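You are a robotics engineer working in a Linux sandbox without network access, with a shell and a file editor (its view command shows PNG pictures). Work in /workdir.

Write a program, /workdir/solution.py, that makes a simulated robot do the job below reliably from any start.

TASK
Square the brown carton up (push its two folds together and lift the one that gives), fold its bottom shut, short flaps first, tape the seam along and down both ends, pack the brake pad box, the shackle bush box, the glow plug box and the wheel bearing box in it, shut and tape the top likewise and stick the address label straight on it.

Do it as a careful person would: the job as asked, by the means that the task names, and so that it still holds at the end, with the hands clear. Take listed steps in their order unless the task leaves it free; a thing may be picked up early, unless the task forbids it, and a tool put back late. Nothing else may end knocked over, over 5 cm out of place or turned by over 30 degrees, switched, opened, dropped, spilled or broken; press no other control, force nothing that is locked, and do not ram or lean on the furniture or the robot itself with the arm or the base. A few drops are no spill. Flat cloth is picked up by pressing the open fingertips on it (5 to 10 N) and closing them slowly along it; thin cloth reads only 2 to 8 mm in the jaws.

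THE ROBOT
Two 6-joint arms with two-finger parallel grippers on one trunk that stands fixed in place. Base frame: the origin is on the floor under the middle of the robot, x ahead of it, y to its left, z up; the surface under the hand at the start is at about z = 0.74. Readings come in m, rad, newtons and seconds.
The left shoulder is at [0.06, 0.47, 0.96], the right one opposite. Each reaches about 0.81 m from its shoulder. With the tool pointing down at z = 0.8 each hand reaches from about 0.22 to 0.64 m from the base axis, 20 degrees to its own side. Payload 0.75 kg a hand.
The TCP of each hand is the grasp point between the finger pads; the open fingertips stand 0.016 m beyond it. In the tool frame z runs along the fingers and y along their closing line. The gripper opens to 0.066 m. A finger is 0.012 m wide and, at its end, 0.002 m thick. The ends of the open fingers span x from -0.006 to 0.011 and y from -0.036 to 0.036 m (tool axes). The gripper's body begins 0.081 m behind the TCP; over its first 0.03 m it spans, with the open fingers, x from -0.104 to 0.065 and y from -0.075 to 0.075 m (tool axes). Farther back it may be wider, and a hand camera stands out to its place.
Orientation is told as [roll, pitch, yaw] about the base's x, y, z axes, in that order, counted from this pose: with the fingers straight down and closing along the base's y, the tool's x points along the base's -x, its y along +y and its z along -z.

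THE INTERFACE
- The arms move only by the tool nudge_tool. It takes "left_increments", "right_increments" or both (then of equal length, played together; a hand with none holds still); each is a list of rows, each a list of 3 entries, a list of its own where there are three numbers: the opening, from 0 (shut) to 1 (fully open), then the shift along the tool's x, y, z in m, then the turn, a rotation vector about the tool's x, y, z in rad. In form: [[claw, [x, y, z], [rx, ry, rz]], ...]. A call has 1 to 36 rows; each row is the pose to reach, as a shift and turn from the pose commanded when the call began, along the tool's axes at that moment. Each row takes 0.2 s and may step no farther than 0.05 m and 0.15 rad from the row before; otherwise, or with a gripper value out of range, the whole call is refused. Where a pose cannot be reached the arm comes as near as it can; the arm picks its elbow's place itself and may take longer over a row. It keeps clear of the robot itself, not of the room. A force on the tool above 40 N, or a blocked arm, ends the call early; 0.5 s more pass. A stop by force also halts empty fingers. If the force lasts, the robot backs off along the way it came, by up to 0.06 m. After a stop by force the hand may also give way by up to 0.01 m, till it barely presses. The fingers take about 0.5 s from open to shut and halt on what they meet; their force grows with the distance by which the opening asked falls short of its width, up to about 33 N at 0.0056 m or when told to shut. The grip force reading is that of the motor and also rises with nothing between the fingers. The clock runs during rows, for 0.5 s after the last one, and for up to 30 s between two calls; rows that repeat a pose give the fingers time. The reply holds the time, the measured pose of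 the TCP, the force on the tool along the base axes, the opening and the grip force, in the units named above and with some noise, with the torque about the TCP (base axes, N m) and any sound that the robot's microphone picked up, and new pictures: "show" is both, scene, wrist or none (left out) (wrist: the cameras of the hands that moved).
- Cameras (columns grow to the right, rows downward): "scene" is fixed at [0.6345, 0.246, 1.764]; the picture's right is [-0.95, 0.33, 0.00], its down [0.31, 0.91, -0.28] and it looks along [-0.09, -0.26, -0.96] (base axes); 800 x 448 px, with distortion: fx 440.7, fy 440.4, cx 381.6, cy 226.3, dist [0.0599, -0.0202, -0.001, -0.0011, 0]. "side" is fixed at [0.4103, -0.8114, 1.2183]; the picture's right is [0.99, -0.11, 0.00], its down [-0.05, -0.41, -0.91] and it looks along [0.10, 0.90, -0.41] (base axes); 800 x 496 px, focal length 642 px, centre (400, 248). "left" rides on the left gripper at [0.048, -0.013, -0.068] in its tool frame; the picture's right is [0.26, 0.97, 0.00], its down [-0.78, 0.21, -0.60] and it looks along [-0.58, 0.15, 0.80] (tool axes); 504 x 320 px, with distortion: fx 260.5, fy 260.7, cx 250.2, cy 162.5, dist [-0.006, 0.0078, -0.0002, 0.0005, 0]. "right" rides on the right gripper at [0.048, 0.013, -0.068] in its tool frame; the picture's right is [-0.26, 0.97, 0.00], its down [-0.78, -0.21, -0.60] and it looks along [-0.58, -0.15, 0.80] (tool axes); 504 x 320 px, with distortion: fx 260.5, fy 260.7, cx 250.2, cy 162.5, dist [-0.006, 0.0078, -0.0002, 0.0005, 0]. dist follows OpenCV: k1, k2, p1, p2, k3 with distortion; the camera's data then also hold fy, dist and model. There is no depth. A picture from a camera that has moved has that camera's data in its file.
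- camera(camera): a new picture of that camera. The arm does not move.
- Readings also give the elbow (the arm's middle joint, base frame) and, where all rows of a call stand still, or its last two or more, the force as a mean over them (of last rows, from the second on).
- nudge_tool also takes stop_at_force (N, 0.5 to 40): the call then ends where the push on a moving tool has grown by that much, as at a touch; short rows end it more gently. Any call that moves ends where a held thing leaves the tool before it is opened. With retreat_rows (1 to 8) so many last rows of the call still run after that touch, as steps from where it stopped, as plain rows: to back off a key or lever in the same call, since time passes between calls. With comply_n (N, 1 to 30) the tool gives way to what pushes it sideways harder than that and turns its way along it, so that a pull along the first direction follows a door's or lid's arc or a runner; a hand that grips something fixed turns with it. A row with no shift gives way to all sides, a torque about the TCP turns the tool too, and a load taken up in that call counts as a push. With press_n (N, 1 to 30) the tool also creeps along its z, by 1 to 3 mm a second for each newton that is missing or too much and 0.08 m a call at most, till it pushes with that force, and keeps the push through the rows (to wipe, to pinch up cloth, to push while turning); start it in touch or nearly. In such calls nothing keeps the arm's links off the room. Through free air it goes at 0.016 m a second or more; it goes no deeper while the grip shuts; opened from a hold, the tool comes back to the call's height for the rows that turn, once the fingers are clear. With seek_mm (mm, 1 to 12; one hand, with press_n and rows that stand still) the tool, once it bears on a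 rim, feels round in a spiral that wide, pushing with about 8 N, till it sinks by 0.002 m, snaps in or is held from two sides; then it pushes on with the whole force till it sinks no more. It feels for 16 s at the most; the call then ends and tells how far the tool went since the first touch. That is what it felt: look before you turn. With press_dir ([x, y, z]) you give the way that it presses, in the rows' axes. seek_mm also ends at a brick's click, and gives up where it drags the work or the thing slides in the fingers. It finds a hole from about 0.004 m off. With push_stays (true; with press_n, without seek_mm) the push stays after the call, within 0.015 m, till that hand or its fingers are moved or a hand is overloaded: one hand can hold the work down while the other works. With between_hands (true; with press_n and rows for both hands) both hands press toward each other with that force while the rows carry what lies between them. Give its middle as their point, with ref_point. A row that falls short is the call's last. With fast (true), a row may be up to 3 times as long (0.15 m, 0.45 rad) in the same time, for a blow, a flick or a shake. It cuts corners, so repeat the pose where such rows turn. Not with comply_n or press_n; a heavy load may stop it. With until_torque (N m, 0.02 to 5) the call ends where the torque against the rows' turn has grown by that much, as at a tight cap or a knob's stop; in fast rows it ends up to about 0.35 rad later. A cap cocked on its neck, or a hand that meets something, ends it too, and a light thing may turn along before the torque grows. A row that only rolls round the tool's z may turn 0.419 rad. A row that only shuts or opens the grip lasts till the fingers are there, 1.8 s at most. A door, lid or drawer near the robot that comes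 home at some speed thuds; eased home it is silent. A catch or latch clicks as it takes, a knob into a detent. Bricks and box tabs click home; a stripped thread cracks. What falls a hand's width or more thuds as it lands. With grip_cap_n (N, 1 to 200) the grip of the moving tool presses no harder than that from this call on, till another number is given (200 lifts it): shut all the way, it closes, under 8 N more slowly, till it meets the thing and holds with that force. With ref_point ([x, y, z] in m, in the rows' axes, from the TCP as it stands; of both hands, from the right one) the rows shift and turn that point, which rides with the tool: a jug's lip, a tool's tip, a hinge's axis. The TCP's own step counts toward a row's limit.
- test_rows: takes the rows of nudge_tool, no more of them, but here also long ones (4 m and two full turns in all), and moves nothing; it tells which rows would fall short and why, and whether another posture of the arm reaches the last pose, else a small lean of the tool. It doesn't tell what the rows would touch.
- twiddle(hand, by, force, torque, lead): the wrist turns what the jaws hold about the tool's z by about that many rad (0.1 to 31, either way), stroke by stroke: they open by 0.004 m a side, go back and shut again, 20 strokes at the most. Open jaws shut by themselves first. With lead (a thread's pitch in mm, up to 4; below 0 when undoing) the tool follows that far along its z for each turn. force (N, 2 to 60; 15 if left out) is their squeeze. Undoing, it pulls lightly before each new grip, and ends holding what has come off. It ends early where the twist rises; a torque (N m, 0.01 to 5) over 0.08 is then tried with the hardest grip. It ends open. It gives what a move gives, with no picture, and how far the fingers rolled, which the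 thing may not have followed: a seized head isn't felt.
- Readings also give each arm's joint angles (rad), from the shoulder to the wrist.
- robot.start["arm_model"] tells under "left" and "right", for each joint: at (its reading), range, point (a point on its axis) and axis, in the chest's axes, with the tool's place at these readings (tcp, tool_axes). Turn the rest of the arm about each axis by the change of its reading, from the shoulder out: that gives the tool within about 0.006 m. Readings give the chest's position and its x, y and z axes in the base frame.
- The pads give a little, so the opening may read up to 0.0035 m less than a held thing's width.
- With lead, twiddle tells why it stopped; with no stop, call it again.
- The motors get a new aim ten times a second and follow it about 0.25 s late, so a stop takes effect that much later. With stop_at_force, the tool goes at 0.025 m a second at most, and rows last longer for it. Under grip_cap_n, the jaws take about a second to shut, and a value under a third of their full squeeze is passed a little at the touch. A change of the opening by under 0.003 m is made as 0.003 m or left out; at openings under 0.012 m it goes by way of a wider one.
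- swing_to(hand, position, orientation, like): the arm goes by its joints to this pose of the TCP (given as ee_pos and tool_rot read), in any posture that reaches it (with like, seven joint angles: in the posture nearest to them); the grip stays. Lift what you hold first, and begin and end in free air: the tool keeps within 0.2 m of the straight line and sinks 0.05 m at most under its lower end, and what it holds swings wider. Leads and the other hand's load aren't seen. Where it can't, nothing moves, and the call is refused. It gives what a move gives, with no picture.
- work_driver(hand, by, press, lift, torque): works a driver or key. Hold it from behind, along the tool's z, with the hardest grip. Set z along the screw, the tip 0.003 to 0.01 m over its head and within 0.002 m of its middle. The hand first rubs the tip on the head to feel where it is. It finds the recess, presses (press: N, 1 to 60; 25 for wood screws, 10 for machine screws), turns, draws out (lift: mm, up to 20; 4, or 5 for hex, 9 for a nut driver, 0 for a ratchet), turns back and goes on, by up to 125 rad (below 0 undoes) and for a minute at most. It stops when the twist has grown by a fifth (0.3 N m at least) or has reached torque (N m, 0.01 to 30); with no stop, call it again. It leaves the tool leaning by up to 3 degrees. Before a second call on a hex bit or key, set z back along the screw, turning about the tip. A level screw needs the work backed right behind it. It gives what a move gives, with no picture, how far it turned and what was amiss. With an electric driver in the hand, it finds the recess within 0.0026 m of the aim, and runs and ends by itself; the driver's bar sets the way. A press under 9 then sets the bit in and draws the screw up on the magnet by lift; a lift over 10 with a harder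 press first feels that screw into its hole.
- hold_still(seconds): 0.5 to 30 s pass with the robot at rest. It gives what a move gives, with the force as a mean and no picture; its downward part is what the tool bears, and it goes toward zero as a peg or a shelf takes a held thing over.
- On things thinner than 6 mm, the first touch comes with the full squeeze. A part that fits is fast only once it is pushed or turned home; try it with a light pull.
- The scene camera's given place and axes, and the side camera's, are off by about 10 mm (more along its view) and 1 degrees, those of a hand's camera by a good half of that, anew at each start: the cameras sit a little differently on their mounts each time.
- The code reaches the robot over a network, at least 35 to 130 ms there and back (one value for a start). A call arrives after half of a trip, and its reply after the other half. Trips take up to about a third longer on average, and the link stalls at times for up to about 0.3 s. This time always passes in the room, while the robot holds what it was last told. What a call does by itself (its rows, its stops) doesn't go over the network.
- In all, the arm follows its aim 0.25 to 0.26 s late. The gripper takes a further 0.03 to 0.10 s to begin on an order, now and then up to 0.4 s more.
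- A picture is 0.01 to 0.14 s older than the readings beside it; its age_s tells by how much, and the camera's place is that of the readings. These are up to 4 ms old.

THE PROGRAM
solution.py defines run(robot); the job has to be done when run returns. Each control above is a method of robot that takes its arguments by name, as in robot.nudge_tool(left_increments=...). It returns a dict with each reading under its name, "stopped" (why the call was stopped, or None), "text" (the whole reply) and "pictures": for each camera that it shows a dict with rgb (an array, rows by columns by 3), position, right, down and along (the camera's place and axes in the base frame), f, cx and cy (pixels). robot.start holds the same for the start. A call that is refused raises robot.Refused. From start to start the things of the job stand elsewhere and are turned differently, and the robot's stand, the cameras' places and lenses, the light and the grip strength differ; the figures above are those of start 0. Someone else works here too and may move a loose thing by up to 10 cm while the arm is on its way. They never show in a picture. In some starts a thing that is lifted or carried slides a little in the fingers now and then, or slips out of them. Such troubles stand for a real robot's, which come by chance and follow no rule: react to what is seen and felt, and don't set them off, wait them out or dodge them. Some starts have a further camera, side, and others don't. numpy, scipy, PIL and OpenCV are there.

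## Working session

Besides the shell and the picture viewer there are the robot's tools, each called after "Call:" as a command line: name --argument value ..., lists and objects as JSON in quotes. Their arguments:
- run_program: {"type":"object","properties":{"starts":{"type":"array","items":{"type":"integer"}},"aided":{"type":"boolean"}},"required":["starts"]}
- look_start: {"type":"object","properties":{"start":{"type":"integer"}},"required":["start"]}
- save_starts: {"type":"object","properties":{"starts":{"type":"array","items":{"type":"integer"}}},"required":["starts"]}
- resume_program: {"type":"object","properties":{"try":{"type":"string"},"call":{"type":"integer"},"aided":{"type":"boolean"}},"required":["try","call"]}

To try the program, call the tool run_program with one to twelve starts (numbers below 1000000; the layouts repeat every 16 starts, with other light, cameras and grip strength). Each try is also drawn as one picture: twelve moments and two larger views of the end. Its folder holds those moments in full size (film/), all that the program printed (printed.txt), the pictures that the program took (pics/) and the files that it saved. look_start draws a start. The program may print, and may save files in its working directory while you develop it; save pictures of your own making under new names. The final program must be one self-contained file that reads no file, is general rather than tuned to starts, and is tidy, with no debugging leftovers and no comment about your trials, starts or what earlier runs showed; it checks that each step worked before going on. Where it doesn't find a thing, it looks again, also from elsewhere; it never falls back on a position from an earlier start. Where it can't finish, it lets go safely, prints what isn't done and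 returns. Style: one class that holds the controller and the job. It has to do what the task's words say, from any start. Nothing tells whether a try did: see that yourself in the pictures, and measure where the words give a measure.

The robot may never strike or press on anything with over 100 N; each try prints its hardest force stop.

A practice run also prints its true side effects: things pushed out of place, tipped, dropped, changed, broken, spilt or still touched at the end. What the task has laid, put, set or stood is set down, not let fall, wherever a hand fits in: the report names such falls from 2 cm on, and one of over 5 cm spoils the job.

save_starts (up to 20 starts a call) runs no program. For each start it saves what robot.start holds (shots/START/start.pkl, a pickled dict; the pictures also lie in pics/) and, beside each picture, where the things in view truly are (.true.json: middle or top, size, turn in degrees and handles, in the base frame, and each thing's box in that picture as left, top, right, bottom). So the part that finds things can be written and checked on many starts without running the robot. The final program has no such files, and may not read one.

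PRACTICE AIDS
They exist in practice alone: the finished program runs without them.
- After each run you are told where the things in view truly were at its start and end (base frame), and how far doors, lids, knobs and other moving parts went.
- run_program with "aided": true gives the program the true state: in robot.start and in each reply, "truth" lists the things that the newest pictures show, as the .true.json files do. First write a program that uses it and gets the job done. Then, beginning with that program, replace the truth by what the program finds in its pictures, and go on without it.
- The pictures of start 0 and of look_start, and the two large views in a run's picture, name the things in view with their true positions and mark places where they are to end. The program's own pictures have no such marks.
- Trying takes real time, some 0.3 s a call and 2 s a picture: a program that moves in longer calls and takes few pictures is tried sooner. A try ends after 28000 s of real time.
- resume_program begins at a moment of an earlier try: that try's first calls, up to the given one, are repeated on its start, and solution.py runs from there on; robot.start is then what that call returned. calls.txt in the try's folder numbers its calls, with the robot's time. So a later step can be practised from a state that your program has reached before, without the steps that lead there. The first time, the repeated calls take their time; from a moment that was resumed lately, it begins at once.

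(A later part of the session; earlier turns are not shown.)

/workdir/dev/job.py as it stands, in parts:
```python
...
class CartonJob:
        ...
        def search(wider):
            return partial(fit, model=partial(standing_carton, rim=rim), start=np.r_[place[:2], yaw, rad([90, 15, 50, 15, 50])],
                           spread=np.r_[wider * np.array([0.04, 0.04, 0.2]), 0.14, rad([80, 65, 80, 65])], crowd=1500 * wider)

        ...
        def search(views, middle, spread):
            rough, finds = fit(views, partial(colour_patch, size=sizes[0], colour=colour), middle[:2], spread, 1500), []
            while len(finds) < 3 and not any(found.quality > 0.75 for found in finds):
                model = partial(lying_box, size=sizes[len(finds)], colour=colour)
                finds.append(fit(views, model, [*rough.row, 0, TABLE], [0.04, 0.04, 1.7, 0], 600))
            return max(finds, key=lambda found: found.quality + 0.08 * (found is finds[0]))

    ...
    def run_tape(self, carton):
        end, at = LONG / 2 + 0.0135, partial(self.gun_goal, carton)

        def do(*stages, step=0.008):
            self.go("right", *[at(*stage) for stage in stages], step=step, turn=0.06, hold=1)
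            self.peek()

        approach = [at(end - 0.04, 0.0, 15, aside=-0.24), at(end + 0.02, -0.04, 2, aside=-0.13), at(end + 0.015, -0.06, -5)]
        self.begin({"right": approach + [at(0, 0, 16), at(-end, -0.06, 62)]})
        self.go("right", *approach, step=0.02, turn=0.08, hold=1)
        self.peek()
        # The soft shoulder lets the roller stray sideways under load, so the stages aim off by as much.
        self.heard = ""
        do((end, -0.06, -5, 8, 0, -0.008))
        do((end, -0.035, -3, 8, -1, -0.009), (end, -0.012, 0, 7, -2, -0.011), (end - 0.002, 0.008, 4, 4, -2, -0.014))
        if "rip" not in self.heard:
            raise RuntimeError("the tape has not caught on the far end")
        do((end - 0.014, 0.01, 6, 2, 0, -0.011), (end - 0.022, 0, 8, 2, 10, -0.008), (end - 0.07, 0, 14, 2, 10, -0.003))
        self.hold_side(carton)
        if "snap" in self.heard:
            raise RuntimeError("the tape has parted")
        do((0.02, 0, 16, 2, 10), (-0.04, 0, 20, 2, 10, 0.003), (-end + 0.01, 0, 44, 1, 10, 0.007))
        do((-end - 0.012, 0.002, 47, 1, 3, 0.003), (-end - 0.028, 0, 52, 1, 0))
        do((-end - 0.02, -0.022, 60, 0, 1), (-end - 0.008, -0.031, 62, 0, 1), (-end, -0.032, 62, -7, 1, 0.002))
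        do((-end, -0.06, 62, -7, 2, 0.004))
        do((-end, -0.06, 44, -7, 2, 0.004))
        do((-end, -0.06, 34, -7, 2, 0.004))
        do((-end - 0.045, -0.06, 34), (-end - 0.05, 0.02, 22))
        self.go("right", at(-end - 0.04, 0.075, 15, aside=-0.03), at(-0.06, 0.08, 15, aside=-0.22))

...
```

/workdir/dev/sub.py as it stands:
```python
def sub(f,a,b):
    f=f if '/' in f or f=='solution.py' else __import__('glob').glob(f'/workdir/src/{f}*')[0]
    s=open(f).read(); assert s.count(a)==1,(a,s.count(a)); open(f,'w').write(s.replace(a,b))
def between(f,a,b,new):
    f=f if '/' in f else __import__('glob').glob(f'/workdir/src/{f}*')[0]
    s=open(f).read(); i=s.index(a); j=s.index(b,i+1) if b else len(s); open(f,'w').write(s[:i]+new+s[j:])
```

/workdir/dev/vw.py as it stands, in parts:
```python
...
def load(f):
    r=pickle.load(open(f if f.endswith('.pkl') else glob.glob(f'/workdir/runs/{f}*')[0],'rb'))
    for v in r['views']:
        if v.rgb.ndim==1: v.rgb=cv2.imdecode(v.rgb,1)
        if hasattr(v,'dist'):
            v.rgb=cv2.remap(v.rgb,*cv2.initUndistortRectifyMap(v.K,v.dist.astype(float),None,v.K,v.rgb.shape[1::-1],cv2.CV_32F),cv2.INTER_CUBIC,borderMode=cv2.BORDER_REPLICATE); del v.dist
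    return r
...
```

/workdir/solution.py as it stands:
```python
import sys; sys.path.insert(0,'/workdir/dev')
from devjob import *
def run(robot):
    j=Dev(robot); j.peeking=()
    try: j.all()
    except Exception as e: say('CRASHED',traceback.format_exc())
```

```bash
cd /workdir; sed -n '/def run_tape/,$p' dev/src_130/64_tape.py; ls runs/134_start111 | head -80; ls runs/134_start111/film
```

```text
    def run_tape(self, carton):
        end, at = LONG / 2 + 0.0135, partial(self.gun_goal, carton)

        def do(*stages, step=0.008):
            self.go("right", *[at(*stage) for stage in stages], step=step, turn=0.06, hold=1)
            self.peek()

        approach = [at(end - 0.04, 0.0, 15, aside=-0.24), at(end + 0.02, -0.04, 2, aside=-0.13), at(end + 0.015, -0.054, -5)]
        self.begin({"right": approach + [at(0, 0, 16), at(-end, -0.058, 50)]})
        self.go("right", *approach, step=0.02, turn=0.08, hold=1)
        self.peek()
        # The soft shoulder lets the roller stray sideways under load, so the stages aim off by as much.
        self.heard = ""
        do((end, -0.054, -5, 8, 0, -0.008))
        do((end, -0.035, -3, 8, -1, -0.009), (end, -0.012, 0, 7, -2, -0.011), (end - 0.002, 0.008, 4, 4, -2, -0.014))
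        if "rip" not in self.heard:
            raise RuntimeError("the tape has not caught on the far end")
        do((end - 0.02, 0.012, 8, 2, 0, -0.011), (end - 0.04, 0.008, 12, 2, 1, -0.008), (end - 0.045, 0, 12, 2, 10, -0.006))
        do((end - 0.07, 0, 14, 2, 10, -0.003))
        self.hold_side(carton)
        if "snap" in self.heard:
            raise RuntimeError("the tape has parted")
        do((0.02, 0, 16, 2, 10), (-0.04, 0, 20, 2, 10, 0.003), (-end + 0.01, 0, 44, 1, 10, 0.007))
        do((-end - 0.012, 0.002, 47, 1, 3, 0.003), (-end - 0.032, 0, 50, 1, 0))
        do((-end - 0.022, -0.024, 55, 0, 1), (-end - 0.008, -0.034, 56, 0, 1), (-end, -0.035, 56, -7, 1, 0.002))
        do((-end, -0.054, 56, -7, 2, 0.004))
        do((-end, -0.054, 42, -7, 2, 0.004))
        do((-end, -0.054, 32, -7, 2, 0.004))
        do((-end - 0.045, -0.054, 32), (-end - 0.05, 0.02, 22))
        self.go("right", at(-end - 0.04, 0.075, 15, aside=-0.03), at(-0.06, 0.08, 15, aside=-0.22))
calls.txt
film
film.png
log.txt
p438_scene.jpg
p498_scene.jpg
p558_scene.jpg
p618_scene.jpg
p642_scene.jpg
p642_side.jpg
pics
printed.txt
rec038_lying_label.pkl
rec038_survey.pkl
rec042_lying_gun.pkl
rec046_lying_carton.pkl
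rec051_lying_carton.pkl
rec074_lying_carton.pkl
rec077_lying_carton.pkl
rec086_standing_carton.pkl
rec091_standing_carton.pkl
rec099_standing_carton.pkl
rec121_standing_carton.pkl
rec125_standing_carton.pkl
rec134_standing_carton.pkl
rec139_standing_carton.pkl
rec147_standing_carton.pkl
rec151_lying_gun.pkl
rec155_lying_gun.pkl
rec167_held_gun.pkl
rec203_standing_carton.pkl
rec211_standing_carton.pkl
rec216_standing_carton.pkl
rec233_standing_carton.pkl
rec238_standing_carton.pkl
rec246_standing_carton.pkl
rec249_standing_carton.pkl
rec256_standing_carton.pkl
rec259_brake.pkl
rec271_standing_carton.pkl
rec274_shack.pkl
rec287_shack.pkl
rec299_standing_carton.pkl
rec302_glow .pkl
rec314_glow .pkl
rec326_standing_carton.pkl
rec329_wheel.pkl
rec341_wheel.pkl
rec353_standing_carton.pkl
rec357_standing_carton.pkl
rec365_standing_carton.pkl
rec368_standing_carton.pkl
rec378_standing_carton.pkl
rec390_standing_carton.pkl
rec395_standing_carton.pkl
rec403_standing_carton.pkl
rec407_lying_gun.pkl
rec411_lying_gun.pkl
rec423_held_gun.pkl
rec455_standing_carton.pkl
rec463_standing_carton.pkl
rec467_lying_gun.pkl
rec471_lying_gun.pkl
rec483_held_gun.pkl
rec515_standing_carton.pkl
rec523_standing_carton.pkl
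rec527_lying_gun.pkl
rec531_lying_gun.pkl
rec543_held_gun.pkl
rec575_standing_carton.pkl
rec583_standing_carton.pkl
rec587_lying_gun.pkl
rec591_lying_gun.pkl
rec603_held_gun.pkl
rec635_standing_carton.pkl
solution.py
state121.pkl
state134.pkl
state147.pkl
state208.pkl
00_0s.png
01_119s.png
02_341s.png
03_521s.png
04_702s.png
05_803s.png
06_953s.png
07_1091s.png
08_1111s.png
09_1240s.png
10_1384s.png
11_1390s.png
```

View /workdir/runs/134_start119/film.png

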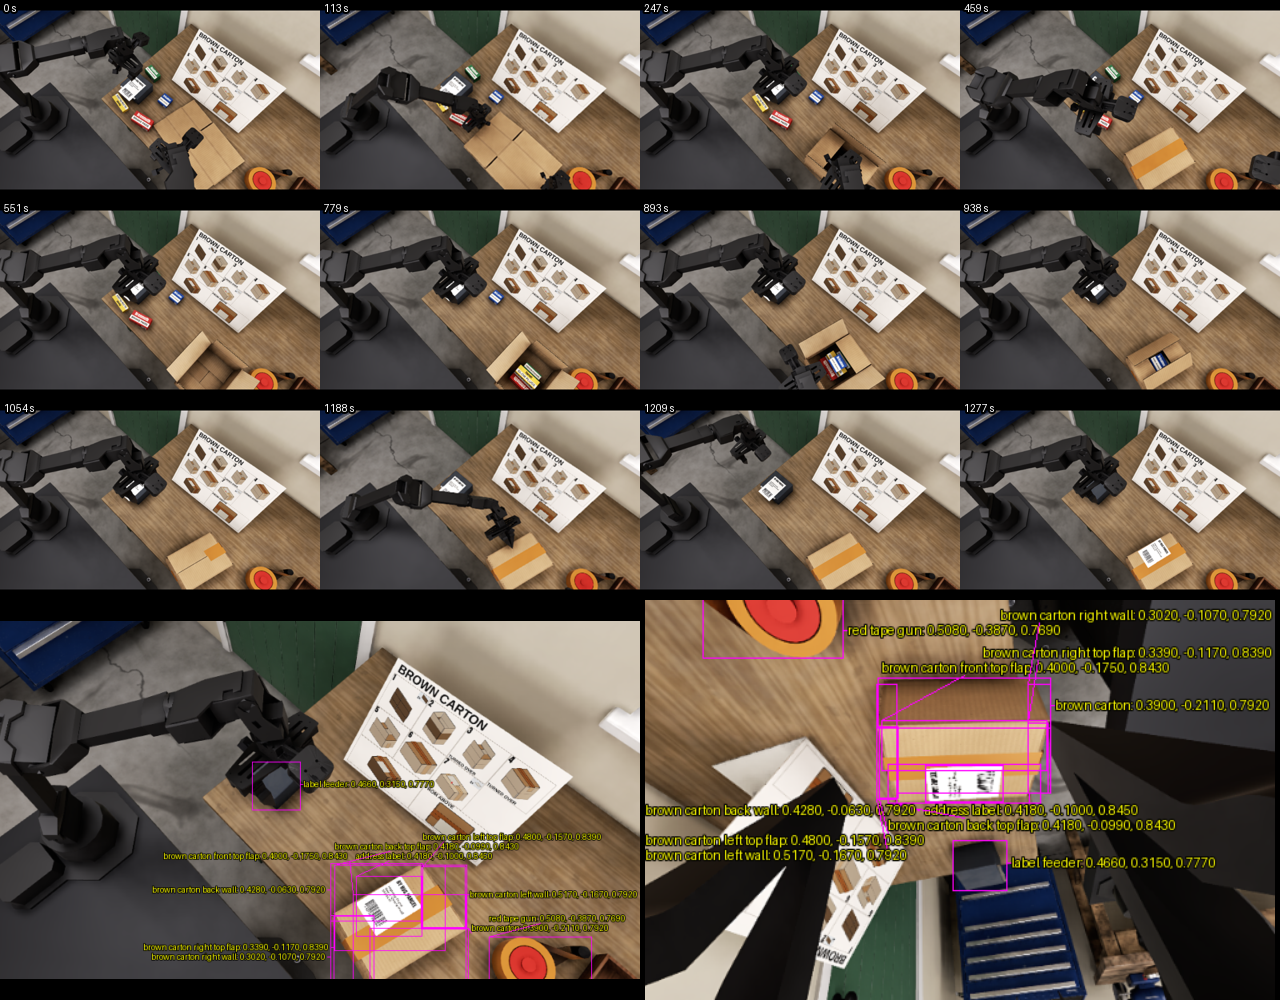

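```bash
cd /workdir; ls runs | tail -32 | tr '\n' ' '; echo; for r in runs/12[0-9]_* runs/130_* runs/134_*; do python3 - $r <<'E'
import sys,re
L=open(sys.argv[1]+'/log.txt').read().split('\n'); step=''; out={}
for l in L:
    if l.startswith('=='): step=l[3:5].strip()
    if ' run_tape ' in l and not l.startswith('!!'):
        m=re.search(r'heard: (.*)',l); z=re.search(r'e\[(.*?)\]',l).group(1).split(',')[2]
        out.setdefault(step,[]).append(''.join(w.strip()[0] for w in m.group(1).split(',')) if m else '.')
for s,o in out.items(): print(sys.argv[1][5:],s,' '.join(o)[:150])
E
done
```

```text
125_start60 126_start64 126_start65 126_start66 126_start71 127_start83 127_start84 127_start85 127_start87 127_start88 127_start89 127_start90 127_start91 128_start90 129_start90 130_start100 130_start103 130_start86 130_start92 130_start93 130_start94 130_start95 130_start98 131_start93 132_start93 133_start93 134_start109 134_start111 134_start112 134_start113 134_start117 134_start119 
126_start64 6 . . . . . r . . r . s . . . . r r r r . . r r s . .
126_start64 17 . . r r r rr . . r sr rs . .
126_start65 6 . . r r sr r . . r . s . . . . r r sr r . . r r s . . . . r r r r . . r r s . .
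126_start66 6 . . r r r r . . r r s . .
126_start66 17 . . r rr r r . . r r s . .
127_start83 6 . . r r r r . . r r s . .
127_start83 17 . . r r r r . . r r s . .
127_start85 6 . . r r r r . . r r s . .
127_start85 17 . . . . . . . . . . . . .
127_start88 6 . . r rr r r . . r r s . .
127_start88 17 . . r r . . . . . . s . . . . r rr r r . . r r s . .
127_start89 6 . . r r r r . . r r s . .
127_start89 17 . . r r r r . . r r s . .
127_start90 6 . . r r r r . . r r s . .
127_start90 17 . . r r . . . . . . . . .
127_start91 6 . . r r r r . . r r s . .
127_start91 17 . . r r . . . . r r srs . . . . r r r r . . r r s . .
129_start90 17 . . r r r r . . r r s . . .
130_start100 6 . . r r r r . . r r s . . .
130_start103 6 . . r r r r . . r r s . . .
130_start103 17 . . r r r r . . r r s . . .
130_start86 6 . . r r r r . . r r s . . .
130_start86 17 . . r r r r . . r r s . . .
130_start92 6 . . r r r r . . r r s . . . . . r r r r . . r r s . . . . . r rr r r . . r r s . . . . . r r r r . . r r s . . .
130_start92 17 . . r rr r r . . r r s . . . . . r rr r r . . r r s . . . . . r r r r . . r r s . . . . . r r r r . . r r s . . .
130_start93 6 . . r r r r . . r r s . . .
130_start93 17 . . r r sr r . . r r sr r
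130_start94 6 . . r r r r . . r r s . . .
130_start94 17 . . r r r r . . r sr s . . .
130_start95 6 . . r r r r . . r r s . . .
130_start98 6 . . r r r r . . r r s . . .
130_start98 17 . . r r sr r . . r r r r . . r r s . . .
134_start109 6 . . r rr r . . r r . s . .
134_start109 17 . . rsr sr rr
134_start111 6 . . . rr rr . . r r s . . .
134_start111 17 . . rsr sr rr . . rsr sr rr . . rsr sr rr . . r srsr rr
134_start112 6 . . . rr r . . r r . s . .
134_start112 17 . . rsr srr rr . . rsr rr rr . . rsr r rr . . r rr rr . . r rsr . s . .
134_start113 6 . . . r rr . . r r s . . .
134_start113 17 . . rsr sr rr . . rsr sr rr . . rsr sr rr . . rsr sr rr
134_start117 6 . . . r rr . . r r s . . .
134_start117 17 . . r sr rr . . rsr sr rr . . r sr rr . . rsr sr rr
134_start119 6 . . r r rr . . r r s . . .
134_start119 17 . . rsr sr rr . . r r rr . . r rsr rs . . .
```

```bash
cd /workdir; python3 - <<'E'
import pickle,cv2,numpy as np,sys
sys.path.insert(0,'dev'); import job
rows=[]
for f in ('134_start111/rec167_held_gun','134_start111/rec423_held_gun','134_start111/rec483_held_gun'):
    r=pickle.load(open(f'runs/{f}.pkl','rb'))
    rows.append(np.hstack([cv2.resize(cv2.imdecode(v.rgb,1)[:,:,::-1],None,fx=1.3,fy=1.3) for v in r['views']]))
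cv2.imwrite('v/m.png',np.vstack(rows))
E
```

```text
(no output)
```

View /workdir/v/m.png

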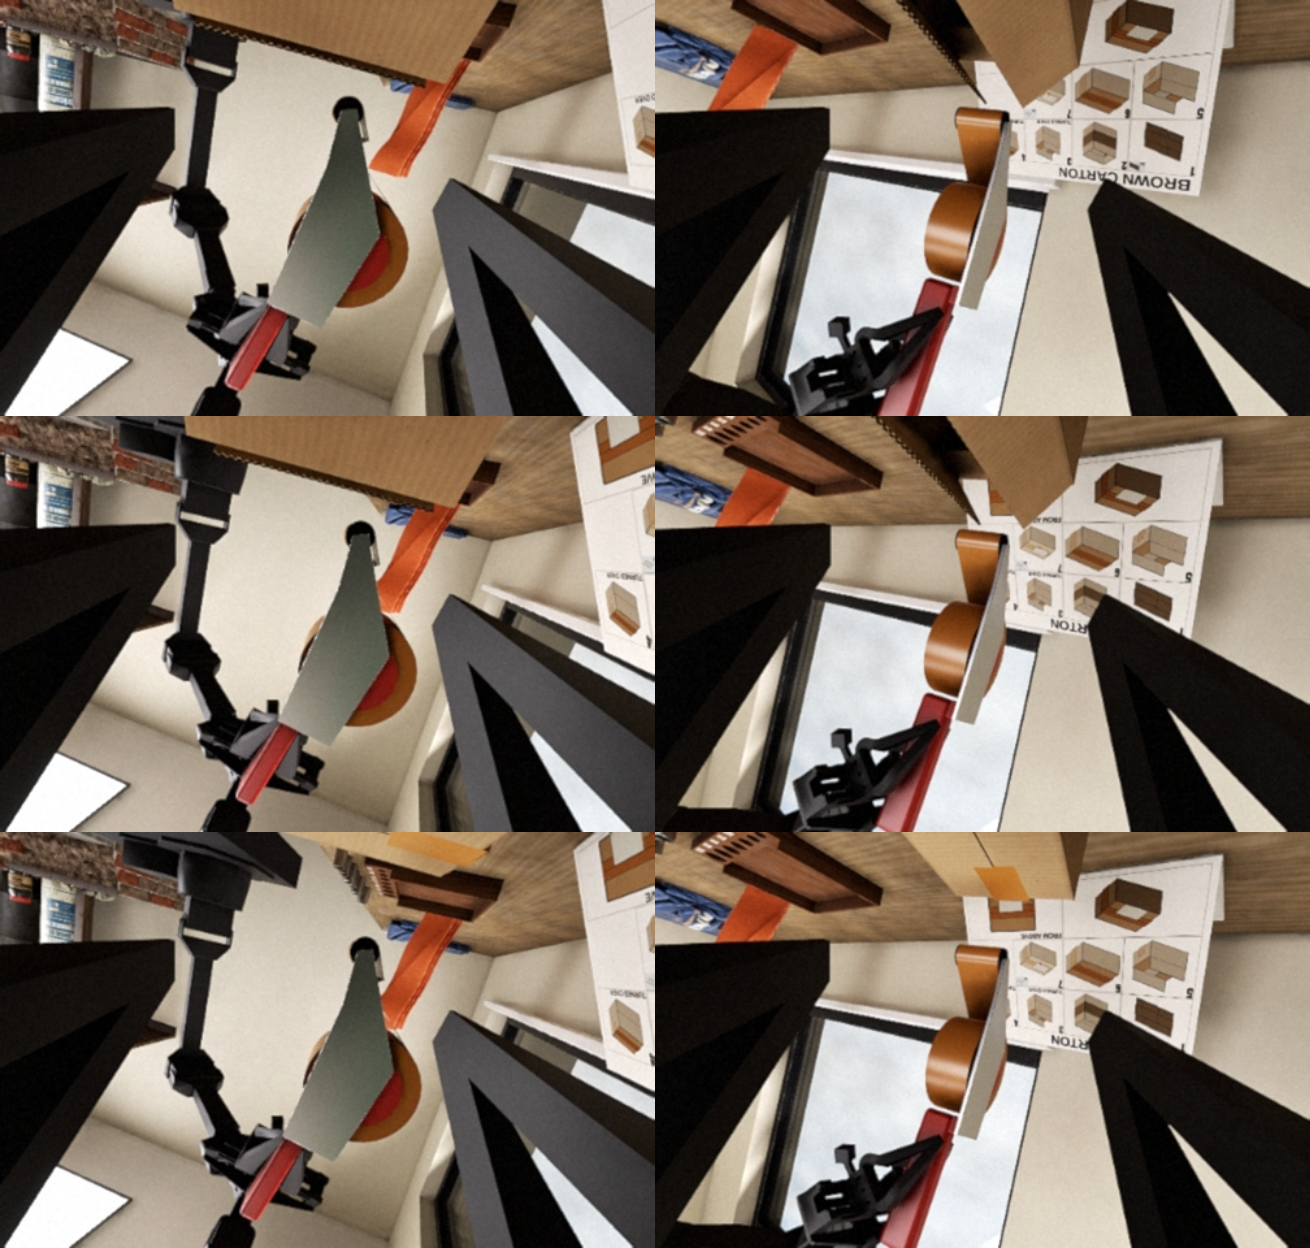

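```bash
cd /workdir; python3 - <<'E'
import sys; sys.path.insert(0,'dev')
from sub import *
sub('64','at(end + 0.015, -0.06, -5)]','at(end + 0.015, -0.054, -5)]')
sub('64','at(-end, -0.06, 62)]})','at(-end, -0.052, 62)]})')
sub('64','''        do((end, -0.06, -5, 8, 0, -0.008))
        do((end, -0.035, -3, 8, -1, -0.009), (end, -0.012, 0, 7, -2, -0.011), (end - 0.002, 0.008, 4, 4, -2, -0.014))
        if "rip" not in self.heard:
            raise RuntimeError("the tape has not caught on the far end")
''','''        do((end, -0.054, -5, 8, 0, -0.008))
        do((end, -0.035, -3, 8, -1, -0.009))
        if "rip" not in self.heard:
            raise RuntimeError("the tape has not caught on the far end")
        self.heard = ""
        do((end, -0.012, 0, 7, -2, -0.011), (end - 0.002, 0.008, 4, 4, -2, -0.014))
''')
sub('64','''        do((-end, -0.06, 62, -7, 2, 0.004))
        do((-end, -0.06, 44, -7, 2, 0.004))
        do((-end, -0.06, 34, -7, 2, 0.004))
        do((-end - 0.045, -0.06, 34), (-end - 0.05, 0.02, 22))''','''        do((-end, -0.052, 62, -7, 2, 0.004))
        do((-end, -0.052, 42, -7, 2, 0.004))
        do((-end, -0.052, 32, -7, 2, 0.004))
        do((-end - 0.045, -0.052, 32), (-end - 0.05, 0.02, 22))''')
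E
sed -n '/^== 17/,$p' runs/134_start109/log.txt | cut -c1-200 | head -110
```

```text
== 17 tape the top
   ~ find_carton standing_carton 3 [ 0.392 -0.14 ] -14 q0.80 err 3 0 1.7 shear 90/88 flaps 38/38 89/88 37/38 89/88
417 t825 find_gun r:[0.471,-0.614,1.057] e[1,-2,2] F[-6,2,-3] o0.066
   ~ find_gun lying_gun 3 [ 0.372 -0.446] -5 q0.95 err 9 -0 0.5
421 t828 take_gun r:[0.411,-0.451,0.849] e[-2,-1,0] F[7,0,-1] o0.050
   ~ confirm lying_gun 2 [ 0.37  -0.446] -5 q0.90 err 7 0 1.0
424 t831 take_gun r:[0.411,-0.451,0.768] e[-2,0,-1] F[1,0,2] o0.050
425 t834 take_gun r:[0.409,-0.45,0.766] e[-3,0,-3] F[-2,0,2] o0.022
426 t838 take_gun r:[0.523,-0.462,0.962] e[-1,-1,-4] F[0,0,-8] o0.022
427 t839 take_gun r:[0.524,-0.462,0.964] e[0,-1,-3] F[2,0,-6] o0.022
428 t841 take_gun r:[0.427,-0.446,1.091] e[2,-1,-5] F[0,0,-6] o0.022
429 t844 measure_gun r:[0.401,-0.379,1.145] e[1,0,-1] F[6,0,-1] o0.022
430 t846 measure_gun r:[0.413,-0.135,1.146] e[0,1,1] F[-5,-4,-7] o0.022
431 t850 measure_gun l:[0.469,0.095,0.969] e[1,0,0] F[1,0,2] o0.066
433 t857 measure_gun l:[0.211,0.038,1.033] e[0,0,-1] F[0,-6,1] o0.066
     roller [ 0.425 -0.16   0.947] along 40 left -9 up 90 lean 15 d 48.3 gx.y 0.003 hp [-0.015  0.003 -0.035]
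   ~ measure_gun held_gun 2 [-0.014 -0.033] 48 q0.67 roller [ 0.429 -0.159  0.946] d 48.4
435 t863 park l:[0.374,0.137,1.123] e[-1,0,-1] F[-6,4,-5] o0.066
436 t866 measure_gun r:[0.4,-0.381,1.144] e[1,-2,-2] F[6,0,-2] o0.022
437 t871 hold_flaps l:[0.368,-0.133,0.943] e[-1,-1,-2] F[-4,12,-2] o0.066
438 t874 hold_flaps l:[0.367,-0.134,0.857] e[-2,-2,0] F[3,-8,22] o0.066
!! 439 run_tape stopped in row 3 (right hand): the held thing left the tool; the commanded pose is now the measured one stopped in row 3 (right hand): the held thing left the tool; the commanded pose 
PRINT tape the top: a move ended early: stopped in row 3 (right hand): the held thing left the tool; the commanded pose is now the measured one
WITHDRAW 439
     carton [ 0.389 -0.141  0.792] long [-0.96  0.27 -0.  ] up [-0.  0.  1.] shear 88.4 bb=90 fb=90 rb=90 bt=83 ft=82 lt=89 rt=89 res 0.001
441 t877 withdraw l:[0.369,-0.139,0.876] e[1,-3,13] F[2,-6,1] o0.066
442 t879 withdraw l:[0.349,-0.126,1.03] e[-2,2,10] F[-3,13,-3] o0.066
443 t881 withdraw r:[0.403,-0.375,1.065] e[1,1,1] F[-1,1,-3] o0.012
444 t882 withdraw r:[0.395,-0.392,1.086] e[1,0,5] F[0,0,-3] o0.012
447 t889 park l:[0.375,0.136,1.123] e[0,0,0] F[5,-4,2] o0.066 r:[0.377,-0.415,1.125] e[0,-1,-1] F[-4,-2,-3] o0.066
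   ~ find_carton standing_carton 3 [ 0.391 -0.139] -16 q0.83 err 3 2 -0.3 shear 91/88 flaps 45/44 86/88 45/44 87/88
451 t892 look_round l:[0.302,0.051,1.11] e[-1,-1,0] F[-3,6,-4] o0.066 r:[0.481,-0.329,1.111] e[1,1,1] F[-8,-2,-6] o0.066
455 t895 park l:[0.375,0.135,1.122] e[-1,-2,-1] F[6,-6,3] o0.066 r:[0.376,-0.413,1.126] e[0,1,1] F[5,1,3] o0.066
   ~tape [-0.1, -0.1, -0.1, -0.1, -0.3, -0.5, -0.5, -0.2, -0.2, -0.2, -0.1] views [-0.1, -0.2, -0.4, -0.1, -0.2, -0.3]
   ~ find_carton standing_carton 3 [ 0.391 -0.14 ] -14 q0.77 err 3 1 1.3 shear 91/88 flaps 43/44 84/88 44/44 -13/88
459 t898 find_gun r:[0.472,-0.616,1.056] e[2,-4,0] F[-6,2,-3] o0.066
   ~ find_gun lying_gun 3 [ 0.515 -0.319] 13 q0.27 err -115 -96 -53.1
463 t901 look_round r:[0.586,-0.622,1.07] e[0,-1,-2] F[-11,3,-6] o0.066
466 t904 park r:[0.379,-0.413,1.125] e[2,1,0] F[5,0,3] o0.066
467 t905 look_round r:[0.38,-0.641,1.072] e[-1,0,-1] F[-3,3,-2] o0.066
470 t908 park r:[0.376,-0.414,1.125] e[0,0,0] F[5,-1,1] o0.066
   ~ find_gun fallen_gun 7 [ 0.59  -0.354] -120 q0.83 dip -3 tilt 8/90 err [  1. -10.  -4.] -6 0.83 0.56 0.00
   ~ find_gun fallen_gun 7 [ 0.583 -0.346] -103 q1.00 dip -8 tilt 172/90 err [ 5. -8. -6.] 11 1.00 0.54 0.00
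   ~ find_gun fallen_gun 7 [ 0.591 -0.345] -111 q1.00 dip -21 tilt -84/90 err [ 3. -2.  3.] 3 1.00 0.67 0.00
   ~ find_gun fallen_gun 7 [ 0.587 -0.346] 61 q0.15 dip 51 tilt -97/90 err [ -74. -173.  144.] 175 0.15 0.71 0.00
   ~ find_gun fallen_gun 7 [ 0.599 -0.348] -106 q1.00 dip -4 tilt 97/90 err [ 7. -7. -2.] 8 1.00 0.67 0.00
471 t915 right_gun r:[0.639,-0.208,0.893] e[-3,3,-3] F[-13,-5,-1] o0.060
   ~ confirm fallen_gun 2 [ 0.6   -0.352] -105 q1.00 dip -4 tilt 97/90 err [  6. -10.  -2.] 9 1.00 0.35 0.00
474 t918 right_gun r:[0.639,-0.209,0.772] e[-3,2,-3] F[-3,-1,2] o0.060
475 t921 right_gun r:[0.637,-0.211,0.768] e[-5,0,-7] F[-11,-6,2] o0.036
476 t927 right_gun r:[0.616,-0.283,1.059] e[-1,-3,-11] F[13,5,0] o0.034
477 t928 right_gun r:[0.616,-0.283,1.058] e[-1,-3,-12] F[15,5,1] o0.034
478 t932 right_gun r:[0.435,-0.373,0.968] e[0,-2,1] F[2,0,4] o0.034
!! 479 right_gun stopped in row 13 (right hand): the held thing left the tool; the commanded pose is now the measured one stopped in row 13 (right hand): the held thing left the tool; the commanded po
PRINT tape the top: a move ended early: stopped in row 13 (right hand): the held thing left the tool; the commanded pose is now the measured one
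WITHDRAW 479
     carton [ 0.389 -0.14   0.793] long [-0.96  0.27  0.  ] up [ 0. -0.  1.] shear 88.4 fb=90 ft=44 lt=88 rt=88 res 0.001
481 t937 withdraw l:[0.374,0.136,1.126] e[-1,0,2] F[0,0,-2] o0.066
482 t938 withdraw l:[0.372,0.144,1.155] e[-3,0,6] F[-5,4,-5] o0.066
483 t940 withdraw r:[0.352,-0.391,0.864] e[1,1,4] F[0,-1,-2] o0.039
484 t942 withdraw r:[0.345,-0.392,1.027] e[-1,1,7] F[0,0,-3] o0.039
487 t947 park l:[0.376,0.136,1.123] e[0,0,-1] F[6,-5,5] o0.066 r:[0.376,-0.414,1.125] e[0,0,0] F[-4,1,-4] o0.066
   ~ find_carton standing_carton 3 [ 0.392 -0.14 ] -14 q0.77 err 3 1 1.2 shear 91/88 flaps 45/44 87/88 44/44 -14/88
491 t950 look_round l:[0.302,0.051,1.11] e[0,0,0] F[-3,4,-2] o0.066 r:[0.48,-0.331,1.11] e[-1,0,0] F[-9,-2,-5] o0.066
495 t953 park l:[0.376,0.135,1.122] e[0,-1,-2] F[6,-6,4] o0.066 r:[0.377,-0.414,1.126] e[1,0,1] F[5,0,3] o0.066
   ~tape [-0.1, -0.1, -0.1, -0.1, -0.3, -0.5, -0.5, -0.2, -0.2, -0.2, -0.1] views [-0.1, -0.2, -0.5, -0.1, -0.2, -0.2]
   ~ find_carton standing_carton 3 [ 0.392 -0.14 ] -15 q0.77 err 3 0 0.9 shear 91/88 flaps 45/44 85/88 45/44 -14/88
499 t956 find_gun r:[0.47,-0.614,1.056] e[0,-2,0] F[-6,2,-3] o0.066
   ~ find_gun lying_gun 3 [ 0.53  -0.313] 8 q0.00 err 183 77 -7.9
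503 t958 look_round r:[0.588,-0.622,1.071] e[1,0,0] F[-2,0,-1] o0.066
506 t961 park r:[0.377,-0.414,1.125] e[1,0,0] F[6,0,3] o0.066
507 t963 look_round r:[0.382,-0.64,1.07] e[2,1,-3] F[-4,3,-3] o0.066
510 t965 park r:[0.375,-0.414,1.125] e[-1,0,-1] F[6,-2,3] o0.066
   ~ find_gun fallen_gun 7 [ 0.29  -0.413] 127 q0.81 dip -6 tilt -6/90 err [  39. -108. -141.] -69 0.81 0.73 0.00
   ~ find_gun fallen_gun 7 [ 0.288 -0.412] 151 q1.00 dip -8 tilt 172/90 err [  37. -106. -142.] -45 1.00 0.79 0.00
   ~ find_gun fallen_gun 7 [ 0.242 -0.426] 154 q0.91 dip -20 tilt -82/90 err [  11.  -88. -132.] -42 0.91 0.51 0.00
   ~ find_gun fallen_gun 7 [ 0.297 -0.425] -154 q0.99 dip 48 tilt -82/90 err [ 7. -3. -1.] 10 0.99 0.67 0.00
   ~ find_gun fallen_gun 7 [ 0.243 -0.423] 161 q0.94 dip 1 tilt 98/90 err [  15.  -77. -114.] -35 0.94 0.52 0.00
511 t974 right_gun r:[0.401,-0.506,0.889] e[0,0,-1] F[1,0,2] o0.059
   ~ confirm fallen_gun 2 [ 0.289 -0.413] 151 q0.50 dip -8 tilt 172/90 err [  38. -105. -142.] -45 0.50 0.21 -0.02
   ~ confirm fallen_gun 2 [ 0.289 -0.412] 149 q0.50 dip -8 tilt 172/90 err [  36. -107. -142.] -47 0.50 0.20 -0.02
514 t978 right_gun r:[0.4,-0.507,0.78] e[-1,-1,10] F[-10,3,37] o0.060
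!! 515 right_gun stopped in row 1 (right hand): the force on the tool passed its limit at 44 N (the readings are from after the stop); the commanded pose is now the measured one stopped in row 1 (righ
PRINT tape the top: a move ended early: stopped in row 1 (right hand): the force on the tool passed its limit at 44 N (the readings are from after the stop); the commanded pose is now the measured one
WITHDRAW 515
517 t980 withdraw l:[0.375,0.136,1.125] e[0,0,2] F[2,-1,-1] o0.066
518 t981 withdraw l:[0.374,0.145,1.156] e[-1,2,9] F[-4,3,-4] o0.066
519 t983 withdraw r:[0.4,-0.507,0.781] e[1,1,0] F[0,0,-2] o0.066
520 t985 withdraw r:[0.402,-0.51,1.022] e[2,-2,2] F[0,0,-3] o0.066
523 t991 park l:[0.376,0.137,1.124] e[1,1,0] F[6,-5,4] o0.066 r:[0.375,-0.412,1.127] e[-1,2,2] F[0,0,-4] o0.066
   ~ find_carton standing_carton 3 [ 0.392 -0.14 ] -15 q0.76 err 3 1 0.9 shear 91/88 flaps 45/44 84/88 44/44 -13/88
527 t994 look_round l:[0.303,0.051,1.11] e[0,0,0] F[-4,8,-5] o0.066 r:[0.48,-0.331,1.109] e[-1,0,-1] F[-8,-2,-4] o0.066
531 t997 park l:[0.375,0.137,1.122] e[0,0,-1] F[6,-6,4] o0.066 r:[0.376,-0.414,1.124] e[0,0,-1] F[5,1,3] o0.066
   ~tape [-0.1, -0.1, -0.1, -0.1, -0.2, -0.5, -0.5, -0.2, -0.2, -0.2, -0.1] views [-0.1, -0.2, -0.5, -0.1, -0.2, -0.2]
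   ~ find_carton standing_carton 3 [ 0.392 -0.14 ] -15 q0.78 err 3 1 0.8 shear 91/88 flaps 45/44 84/88 44/44 -15/88
535 t1000 find_gun r:[0.47,-0.613,1.055] e[0,-1,-1] F[-7,3,-3] o0.066
   ~ find_gun lying_gun 3 [ 0.53  -0.315] 8 q0.00 err 183 75 -7.7
539 t1003 look_round r:[0.586,-0.623,1.069] e[0,-1,-2] F[-10,3,-4] o0.066
542 t1006 park r:[0.377,-0.413,1.125] e[0,1,-1] F[5,-1,3] o0.066
543 t1008 look_round r:[0.381,-0.645,1.071] e[0,-4,-2] F[-5,4,-4] o0.066
546 t1010 park r:[0.377,-0.416,1.125] e[0,-2,0] F[3,1,1] o0.066
   ~ find_gun fallen_gun 7 [ 0.286 -0.416] 128 q0.85 dip -6 tilt 5/90 err [  37. -108. -144.] -68 0.85 0.71 0.00
   ~ find_gun fallen_gun 7 [ 0.285 -0.41 ] 151 q1.00 dip -5 tilt 187/90 err [  35. -104. -143.] -45 1.00 0.66 0.00
   ~ find_gun fallen_gun 7 [ 0.245 -0.425] 154 q0.90 dip -18 tilt -82/90 err [  14.  -88. -129.] -42 0.90 0.48 0.00
   ~ find_gun fallen_gun 7 [ 0.296 -0.424] -154 q0.99 dip 48 tilt -82/90 err [ 6. -2. -1.] 10 0.99 0.70 0.00
   ~ find_gun fallen_gun 7 [ 0.24  -0.426] 160 q0.92 dip 1 tilt 97/90 err [  11.  -81. -118.] -36 0.92 0.54 0.00
548 t1025 right_gun r:[0.365,-0.387,1.05] e[1,-1,1] F[4,1,3] o0.060
   ~ confirm fallen_gun 2 [ 0.294 -0.425] -153 q0.92 dip 48 tilt -82/90 err [ 4. -3. -1.] 11 0.92 0.31 -0.20
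551 t1028 right_gun r:[0.365,-0.387,0.928] e[0,-1,-1] F[0,-2,2] o0.060
552 t1030 right_gun r:[0.364,-0.387,0.927] e[0,-1,-2] F[-1,-1,0] o0.036
```

```bash
cd /workdir; sed -n '/^== 6/,/^== 7/p' runs/134_start119/log.txt | cut -c1-200 | head -40; echo; sed -n '/^== 3/,/^== 4/p' runs/134_start113/log.txt | cut -c1-220; grep -B3 -A3 'out of reach' runs/134_start112/log.txt | head -12 | cut -c1-300
```

```text
== 6 tape the bottom
   ~ find_carton standing_carton 3 [ 0.397 -0.125] -15 q0.81 err -3 2 -0.5 shear 89/89 flaps 47/45 89/88 43/45 89/88
148 t290 find_gun r:[0.471,-0.614,1.055] e[1,-2,-1] F[-5,3,-2] o0.066
   ~ find_gun lying_gun 3 [ 0.413 -0.396] 1 q0.93 err -3 6 -0.8
152 t296 take_gun r:[0.454,-0.396,0.848] e[0,-1,-1] F[1,0,2] o0.050
   ~ confirm lying_gun 2 [ 0.413 -0.398] 2 q0.88 err -3 4 -0.0
155 t298 take_gun r:[0.453,-0.396,0.767] e[-1,-1,-2] F[-1,-1,1] o0.050
156 t301 take_gun r:[0.451,-0.396,0.766] e[-3,-1,-3] F[-2,0,3] o0.022
!! 157 take_gun stopped in row 7 (right hand): the held thing left the tool; the commanded pose is now the measured one stopped in row 7 (right hand): the held thing left the tool; the commanded pose 
PRINT tape the bottom: a move ended early: stopped in row 7 (right hand): the held thing left the tool; the commanded pose is now the measured one
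WITHDRAW 157
     carton [ 0.4   -0.128  0.867] long [ 0.97 -0.24 -0.  ] up [-0.  0. -1.] shear 88.0 bb=45 fb=45 rb=88 ft=1 res 0.001
159 t305 withdraw l:[0.378,0.146,1.127] e[0,0,2] F[2,-1,0] o0.066
160 t307 withdraw l:[0.376,0.155,1.157] e[-2,2,8] F[-4,2,-3] o0.066
161 t308 withdraw r:[0.495,-0.395,0.869] e[1,1,1] F[1,0,-3] o0.012
162 t310 withdraw r:[0.493,-0.395,1.026] e[-1,1,6] F[0,0,-4] o0.012
165 t316 park l:[0.377,0.144,1.125] e[0,0,-1] F[5,-5,2] o0.066 r:[0.377,-0.407,1.128] e[0,0,0] F[5,1,2] o0.066
   ~ find_carton standing_carton 3 [ 0.398 -0.126] -16 q0.82 err -2 1 -0.9 shear 89/89 flaps 46/45 88/88 44/45 91/88
169 t319 look_round l:[0.309,0.066,1.18] e[0,0,-2] F[-5,8,-7] o0.066 r:[0.486,-0.318,1.18] e[1,0,-1] F[-8,-2,-6] o0.066
173 t322 park l:[0.377,0.144,1.125] e[0,0,-1] F[6,-6,4] o0.066 r:[0.377,-0.407,1.128] e[0,1,-1] F[5,1,3] o0.066
   ~tape [-0.1, -0.1, -0.1, -0.1, -0.2, -0.2, -0.2, -0.0, -0.1, -0.1, -0.1] views [-0.0, 0.0, -0.2, -0.1, -0.3, -0.2]
   ~ find_carton standing_carton 3 [ 0.398 -0.125] -15 q0.81 err -2 2 -0.1 shear 88/89 flaps 47/45 88/88 43/45 92/88
177 t326 find_gun r:[0.469,-0.614,1.056] e[-1,-2,0] F[-7,3,-3] o0.066
   ~ find_gun lying_gun 3 [ 0.419 -0.418] 4 q0.96 err -3 2 0.4
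181 t329 take_gun r:[0.461,-0.415,0.849] e[1,0,0] F[2,0,2] o0.050
   ~ confirm lying_gun 2 [ 0.42  -0.416] 4 q0.88 err -2 4 0.0
184 t332 take_gun r:[0.458,-0.416,0.768] e[-2,-1,-1] F[0,-1,2] o0.050
185 t335 take_gun r:[0.457,-0.415,0.766] e[-3,0,-3] F[2,0,4] o0.022
186 t339 take_gun r:[0.572,-0.408,0.963] e[-1,-1,-3] F[-2,0,-7] o0.022
187 t340 take_gun r:[0.572,-0.409,0.967] e[0,-1,1] F[-4,-1,-7] o0.022
188 t342 take_gun r:[0.474,-0.402,1.094] e[1,0,-3] F[10,1,1] o0.022
189 t346 measure_gun r:[0.402,-0.364,1.216] e[2,1,0] F[6,0,0] o0.022
190 t348 measure_gun r:[0.419,-0.123,1.216] e[1,-2,-1] F[-7,-4,-12] o0.022
191 t351 measure_gun l:[0.48,0.102,1.037] e[1,1,-4] F[-1,0,2] o0.066
193 t358 measure_gun l:[0.222,0.044,1.105] e[0,0,-1] F[2,-6,2] o0.066
     roller [ 0.438 -0.142  1.014] along 40 left -5 up 83 lean 15 d 50.7 gx.y -0.007 hp [-0.012  0.    -0.033]
   ~ measure_gun held_gun 2 [-0.011 -0.03 ] 51 q0.64 roller [ 0.439 -0.141  1.011] d 50.5
195 t363 park l:[0.377,0.145,1.126] e[0,0,0] F[-4,4,-5] o0.066
196 t365 measure_gun r:[0.401,-0.365,1.216] e[2,-1,-1] F[6,0,0] o0.022
197 t371 hold_flaps l:[0.373,-0.117,1.014] e[-1,0,-1] F[-3,12,-1] o0.066

== 3 fold the bottom's short flaps
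   ~ find_carton standing_carton 3 [ 0.38  -0.138] 90 q0.79 err 2 1 -0.8 shear 89/90 flaps 0/-1 2/0 1/0 1/-0
88 t185 fold_pair l:[0.381,0.034,1.029] e[1,0,-1] F[0,0,2] o0.000 r:[0.381,-0.309,1.028] e[0,1,-1] F[1,-1,2] o0.000
   ~ confirm standing_carton 3 [ 0.381 -0.137] 90 q0.75 err 2 2 -0.7 shear 89/90 flaps 0/-1 2/0 1/0 1/-0
92 t187 fold_pair l:[0.381,0.014,0.973] e[0,0,-1] F[0,-1,2] o0.000 r:[0.38,-0.291,0.974] e[0,-1,0] F[0,0,3] o0.000
93 t191 fold_pair l:[0.38,-0.066,0.912] e[-1,1,-4] F[1,-2,6] o0.000 r:[0.379,-0.209,0.913] e[-2,0,-3] F[2,0,5] o0.000
94 t193 fold_pair l:[0.379,-0.019,0.987] e[-1,1,-2] F[5,-7,-1] o0.000 r:[0.38,-0.255,0.988] e[0,0,0] F[0,1,-3] o0.000
96 t200 park l:[0.374,0.144,1.124] e[0,-1,0] F[0,-1,-2] o0.066 r:[0.374,-0.405,1.121] e[1,-1,0] F[1,0,-3] o0.066
   ~ find_carton standing_carton 3 [ 0.38  -0.136] 91 q0.80 err 2 3 -0.5 shear 89/89 flaps 1/-1 0/54 -0/0 50/54
100 t206 crease l:[0.398,-0.026,1.027] e[0,1,0] F[-4,8,-2] o0.066
101 t209 crease l:[0.4,-0.035,0.903] e[3,1,7] F[-5,9,2] o0.066
102 t210 crease l:[0.401,-0.038,0.902] e[4,2,6] F[6,-10,4] o0.040
103 t211 crease l:[0.397,-0.032,0.901] e[0,-2,5] F[5,-13,2] o0.021
!! 104 crease stopped in row 2 (left hand): the held thing left the tool; the commanded pose is now the measured one stopped in row 2 (left hand): the held thing left the tool; the commanded pose is now the measured one
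105 t214 crease l:[0.397,-0.026,1.042] e[0,2,14] F[6,-10,3] o0.059
107 t220 park l:[0.373,0.144,1.122] e[-1,0,-2] F[5,-7,3] o0.066
109 t226 crease r:[0.4,-0.242,1.027] e[1,0,-1] F[2,0,2] o0.066
110 t229 crease r:[0.401,-0.235,0.899] e[2,0,2] F[1,0,6] o0.066
!! 111 crease stopped in row 2 (right hand): the held thing left the tool; the commanded pose is now the measured one stopped in row 2 (right hand): the held thing left the tool; the commanded pose is now the measured on
!! 112 crease stopped in row 3 (right hand): the held thing left the tool; the commanded pose is now the measured one stopped in row 3 (right hand): the held thing left the tool; the commanded pose is now the measured on
!! 113 crease stopped in row 2 (right hand): the held thing left the tool; the commanded pose is now the measured one stopped in row 2 (right hand): the held thing left the tool; the commanded pose is now the measured on
114 t236 crease r:[0.399,-0.239,1.035] e[0,1,7] F[0,1,-3] o0.059
116 t242 park r:[0.374,-0.404,1.122] e[0,0,2] F[2,1,-1] o0.066
118 t244 park l:[0.375,0.145,1.125] e[1,1,1] F[-5,5,-5] o0.066 r:[0.374,-0.404,1.123] e[0,0,2] F[2,0,0] o0.066
   ~ find_carton standing_carton 3 [ 0.376 -0.13 ] 94 q0.82 err 3 3 0.1 shear 88/88 flaps 1/-1 0/87 -1/0 87/90
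   ~ find_carton standing_carton 3 [ 0.377 -0.13 ] 94 q0.82 err 4 3 0.0 shear 88/88 flaps 1/-1 -1/87 -4/0 90/90
123 t253 fold_pair l:[0.367,0.042,1.028] e[1,1,-2] F[6,-5,0] o0.000 r:[0.388,-0.302,1.028] e[0,-1,-2] F[2,-1,2] o0.000
   ~ confirm standing_carton 3 [ 0.375 -0.131] 93 q0.79 err 2 2 -0.3 shear 88/88 flaps 1/-1 -1/87 -4/0 90/90
127 t255 fold_pair l:[0.368,0.022,0.973] e[0,1,-2] F[1,0,2] o0.000 r:[0.387,-0.283,0.974] e[0,-1,0] F[1,1,3] o0.000
128 t259 fold_pair l:[0.372,-0.057,0.906] e[0,2,-10] F[1,-2,4] o0.000 r:[0.381,-0.204,0.911] e[-1,-2,-5] F[1,0,2] o0.000
129 t261 fold_pair l:[0.369,-0.014,0.987] e[-1,0,-1] F[6,-6,0] o0.000 r:[0.384,-0.247,0.988] e[0,0,0] F[0,1,-3] o0.000
131 t268 park l:[0.374,0.144,1.125] e[0,0,1] F[1,0,-3] o0.066 r:[0.373,-0.404,1.121] e[0,0,1] F[1,1,-2] o0.066
   ~ find_carton standing_carton 3 [ 0.377 -0.13 ] 93 q0.84 err 3 4 -0.3 shear 88/88 flaps 2/-1 -0/87 -3/0 89/90
135 t274 crease l:[0.389,-0.02,1.028] e[1,0,0] F[-4,8,-2] o0.066
136 t277 crease l:[0.391,-0.029,0.899] e[2,0,3] F[-6,10,1] o0.066
137 t278 crease l:[0.391,-0.033,0.898] e[3,1,2] F[-6,12,1] o0.038
138 t279 crease l:[0.387,-0.026,0.897] e[-1,-1,1] F[6,-13,1] o0.020
139 t280 crease l:[0.386,-0.023,0.897] e[-2,-2,0] F[5,-10,0] o0.012
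140 t282 crease l:[0.388,-0.022,1.027] e[-1,-1,-1] F[4,-9,3] o0.060
141 t287 park l:[0.373,0.144,1.122] e[0,0,-2] F[6,-5,4] o0.066
142 t292 crease r:[0.401,-0.235,1.027] e[0,-1,-2] F[0,-1,2] o0.066
143 t295 crease r:[0.402,-0.229,0.897] e[1,-1,0] F[1,-1,3] o0.066
144 t296 crease r:[0.401,-0.225,0.896] e[1,-2,0] F[-2,-3,0] o0.038
145 t297 crease r:[0.4,-0.23,0.896] e[-1,3,-1] F[4,5,-1] o0.020
!! 146 crease stopped in row 2 (right hand): the held thing left the tool; the commanded pose is now the measured one stopped in row 2 (right hand): the held thing left the tool; the commanded pose is now the measured on
147 t301 crease r:[0.401,-0.232,1.035] e[1,1,6] F[0,2,-3] o0.060
149 t306 park r:[0.373,-0.402,1.122] e[0,2,1] F[0,1,-2] o0.066
151 t308 park l:[0.375,0.144,1.124] e[1,0,0] F[-2,3,-3] o0.066 r:[0.373,-0.402,1.123] e[0,2,2] F[1,1,-2] o0.066
   ~ find_carton standing_carton 3 [ 0.369 -0.127] 97 q0.84 err 2 3 -0.0 shear 87/87 flaps -0/-1 90/92 2/0 94/94
TRIES 2
SAVED 154
== 4 turn the carton lengthwise
473 t1000 put_gun_back r:[0.447,-0.403,0.768] e[-1,0,-1] F[1,0,1] o0.022
474 t1002 put_gun_back r:[0.447,-0.403,0.768] e[-1,0,-1] F[2,0,2] o0.050
475 t1004 put_gun_back r:[0.448,-0.404,0.889] e[0,-1,0] F[0,0,-3] o0.050
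!! 476 withdraw None left hand out of reach, approached as far as the arm can: row 1 (row 1: the arm can't take that pose from this posture; short by 0.0 m and 0.087 rad)
478 t1007 withdraw r:[0.449,-0.403,0.891] e[1,0,2] F[1,0,-3] o0.062
479 t1009 withdraw r:[0.448,-0.403,1.02] e[0,0,0] F[0,1,-4] o0.062
481 t1016 park l:[0.377,0.135,1.124] e[-1,1,-2] F[6,-7,4] o0.066 r:[0.373,-0.408,1.129] e[0,0,2] F[2,1,-1] o0.066
--
530 t1125 put_gun_back r:[0.447,-0.404,0.768] e[-1,-2,-1] F[1,2,2] o0.022
531 t1126 put_gun_back r:[0.446,-0.404,0.767] e[-2,-1,-2] F[0,0,2] o0.050
532 t1128 put_gun_back r:[0.447,-0.403,0.888] e[-1,-1,-1] F[0,0,-3] o0.050
!! 533 withdraw None left hand out of reach, approached as far as the arm can: row 1 (row 1: the arm can't take that pose from this posture; short by 0.0 m and 0.087 rad)
```

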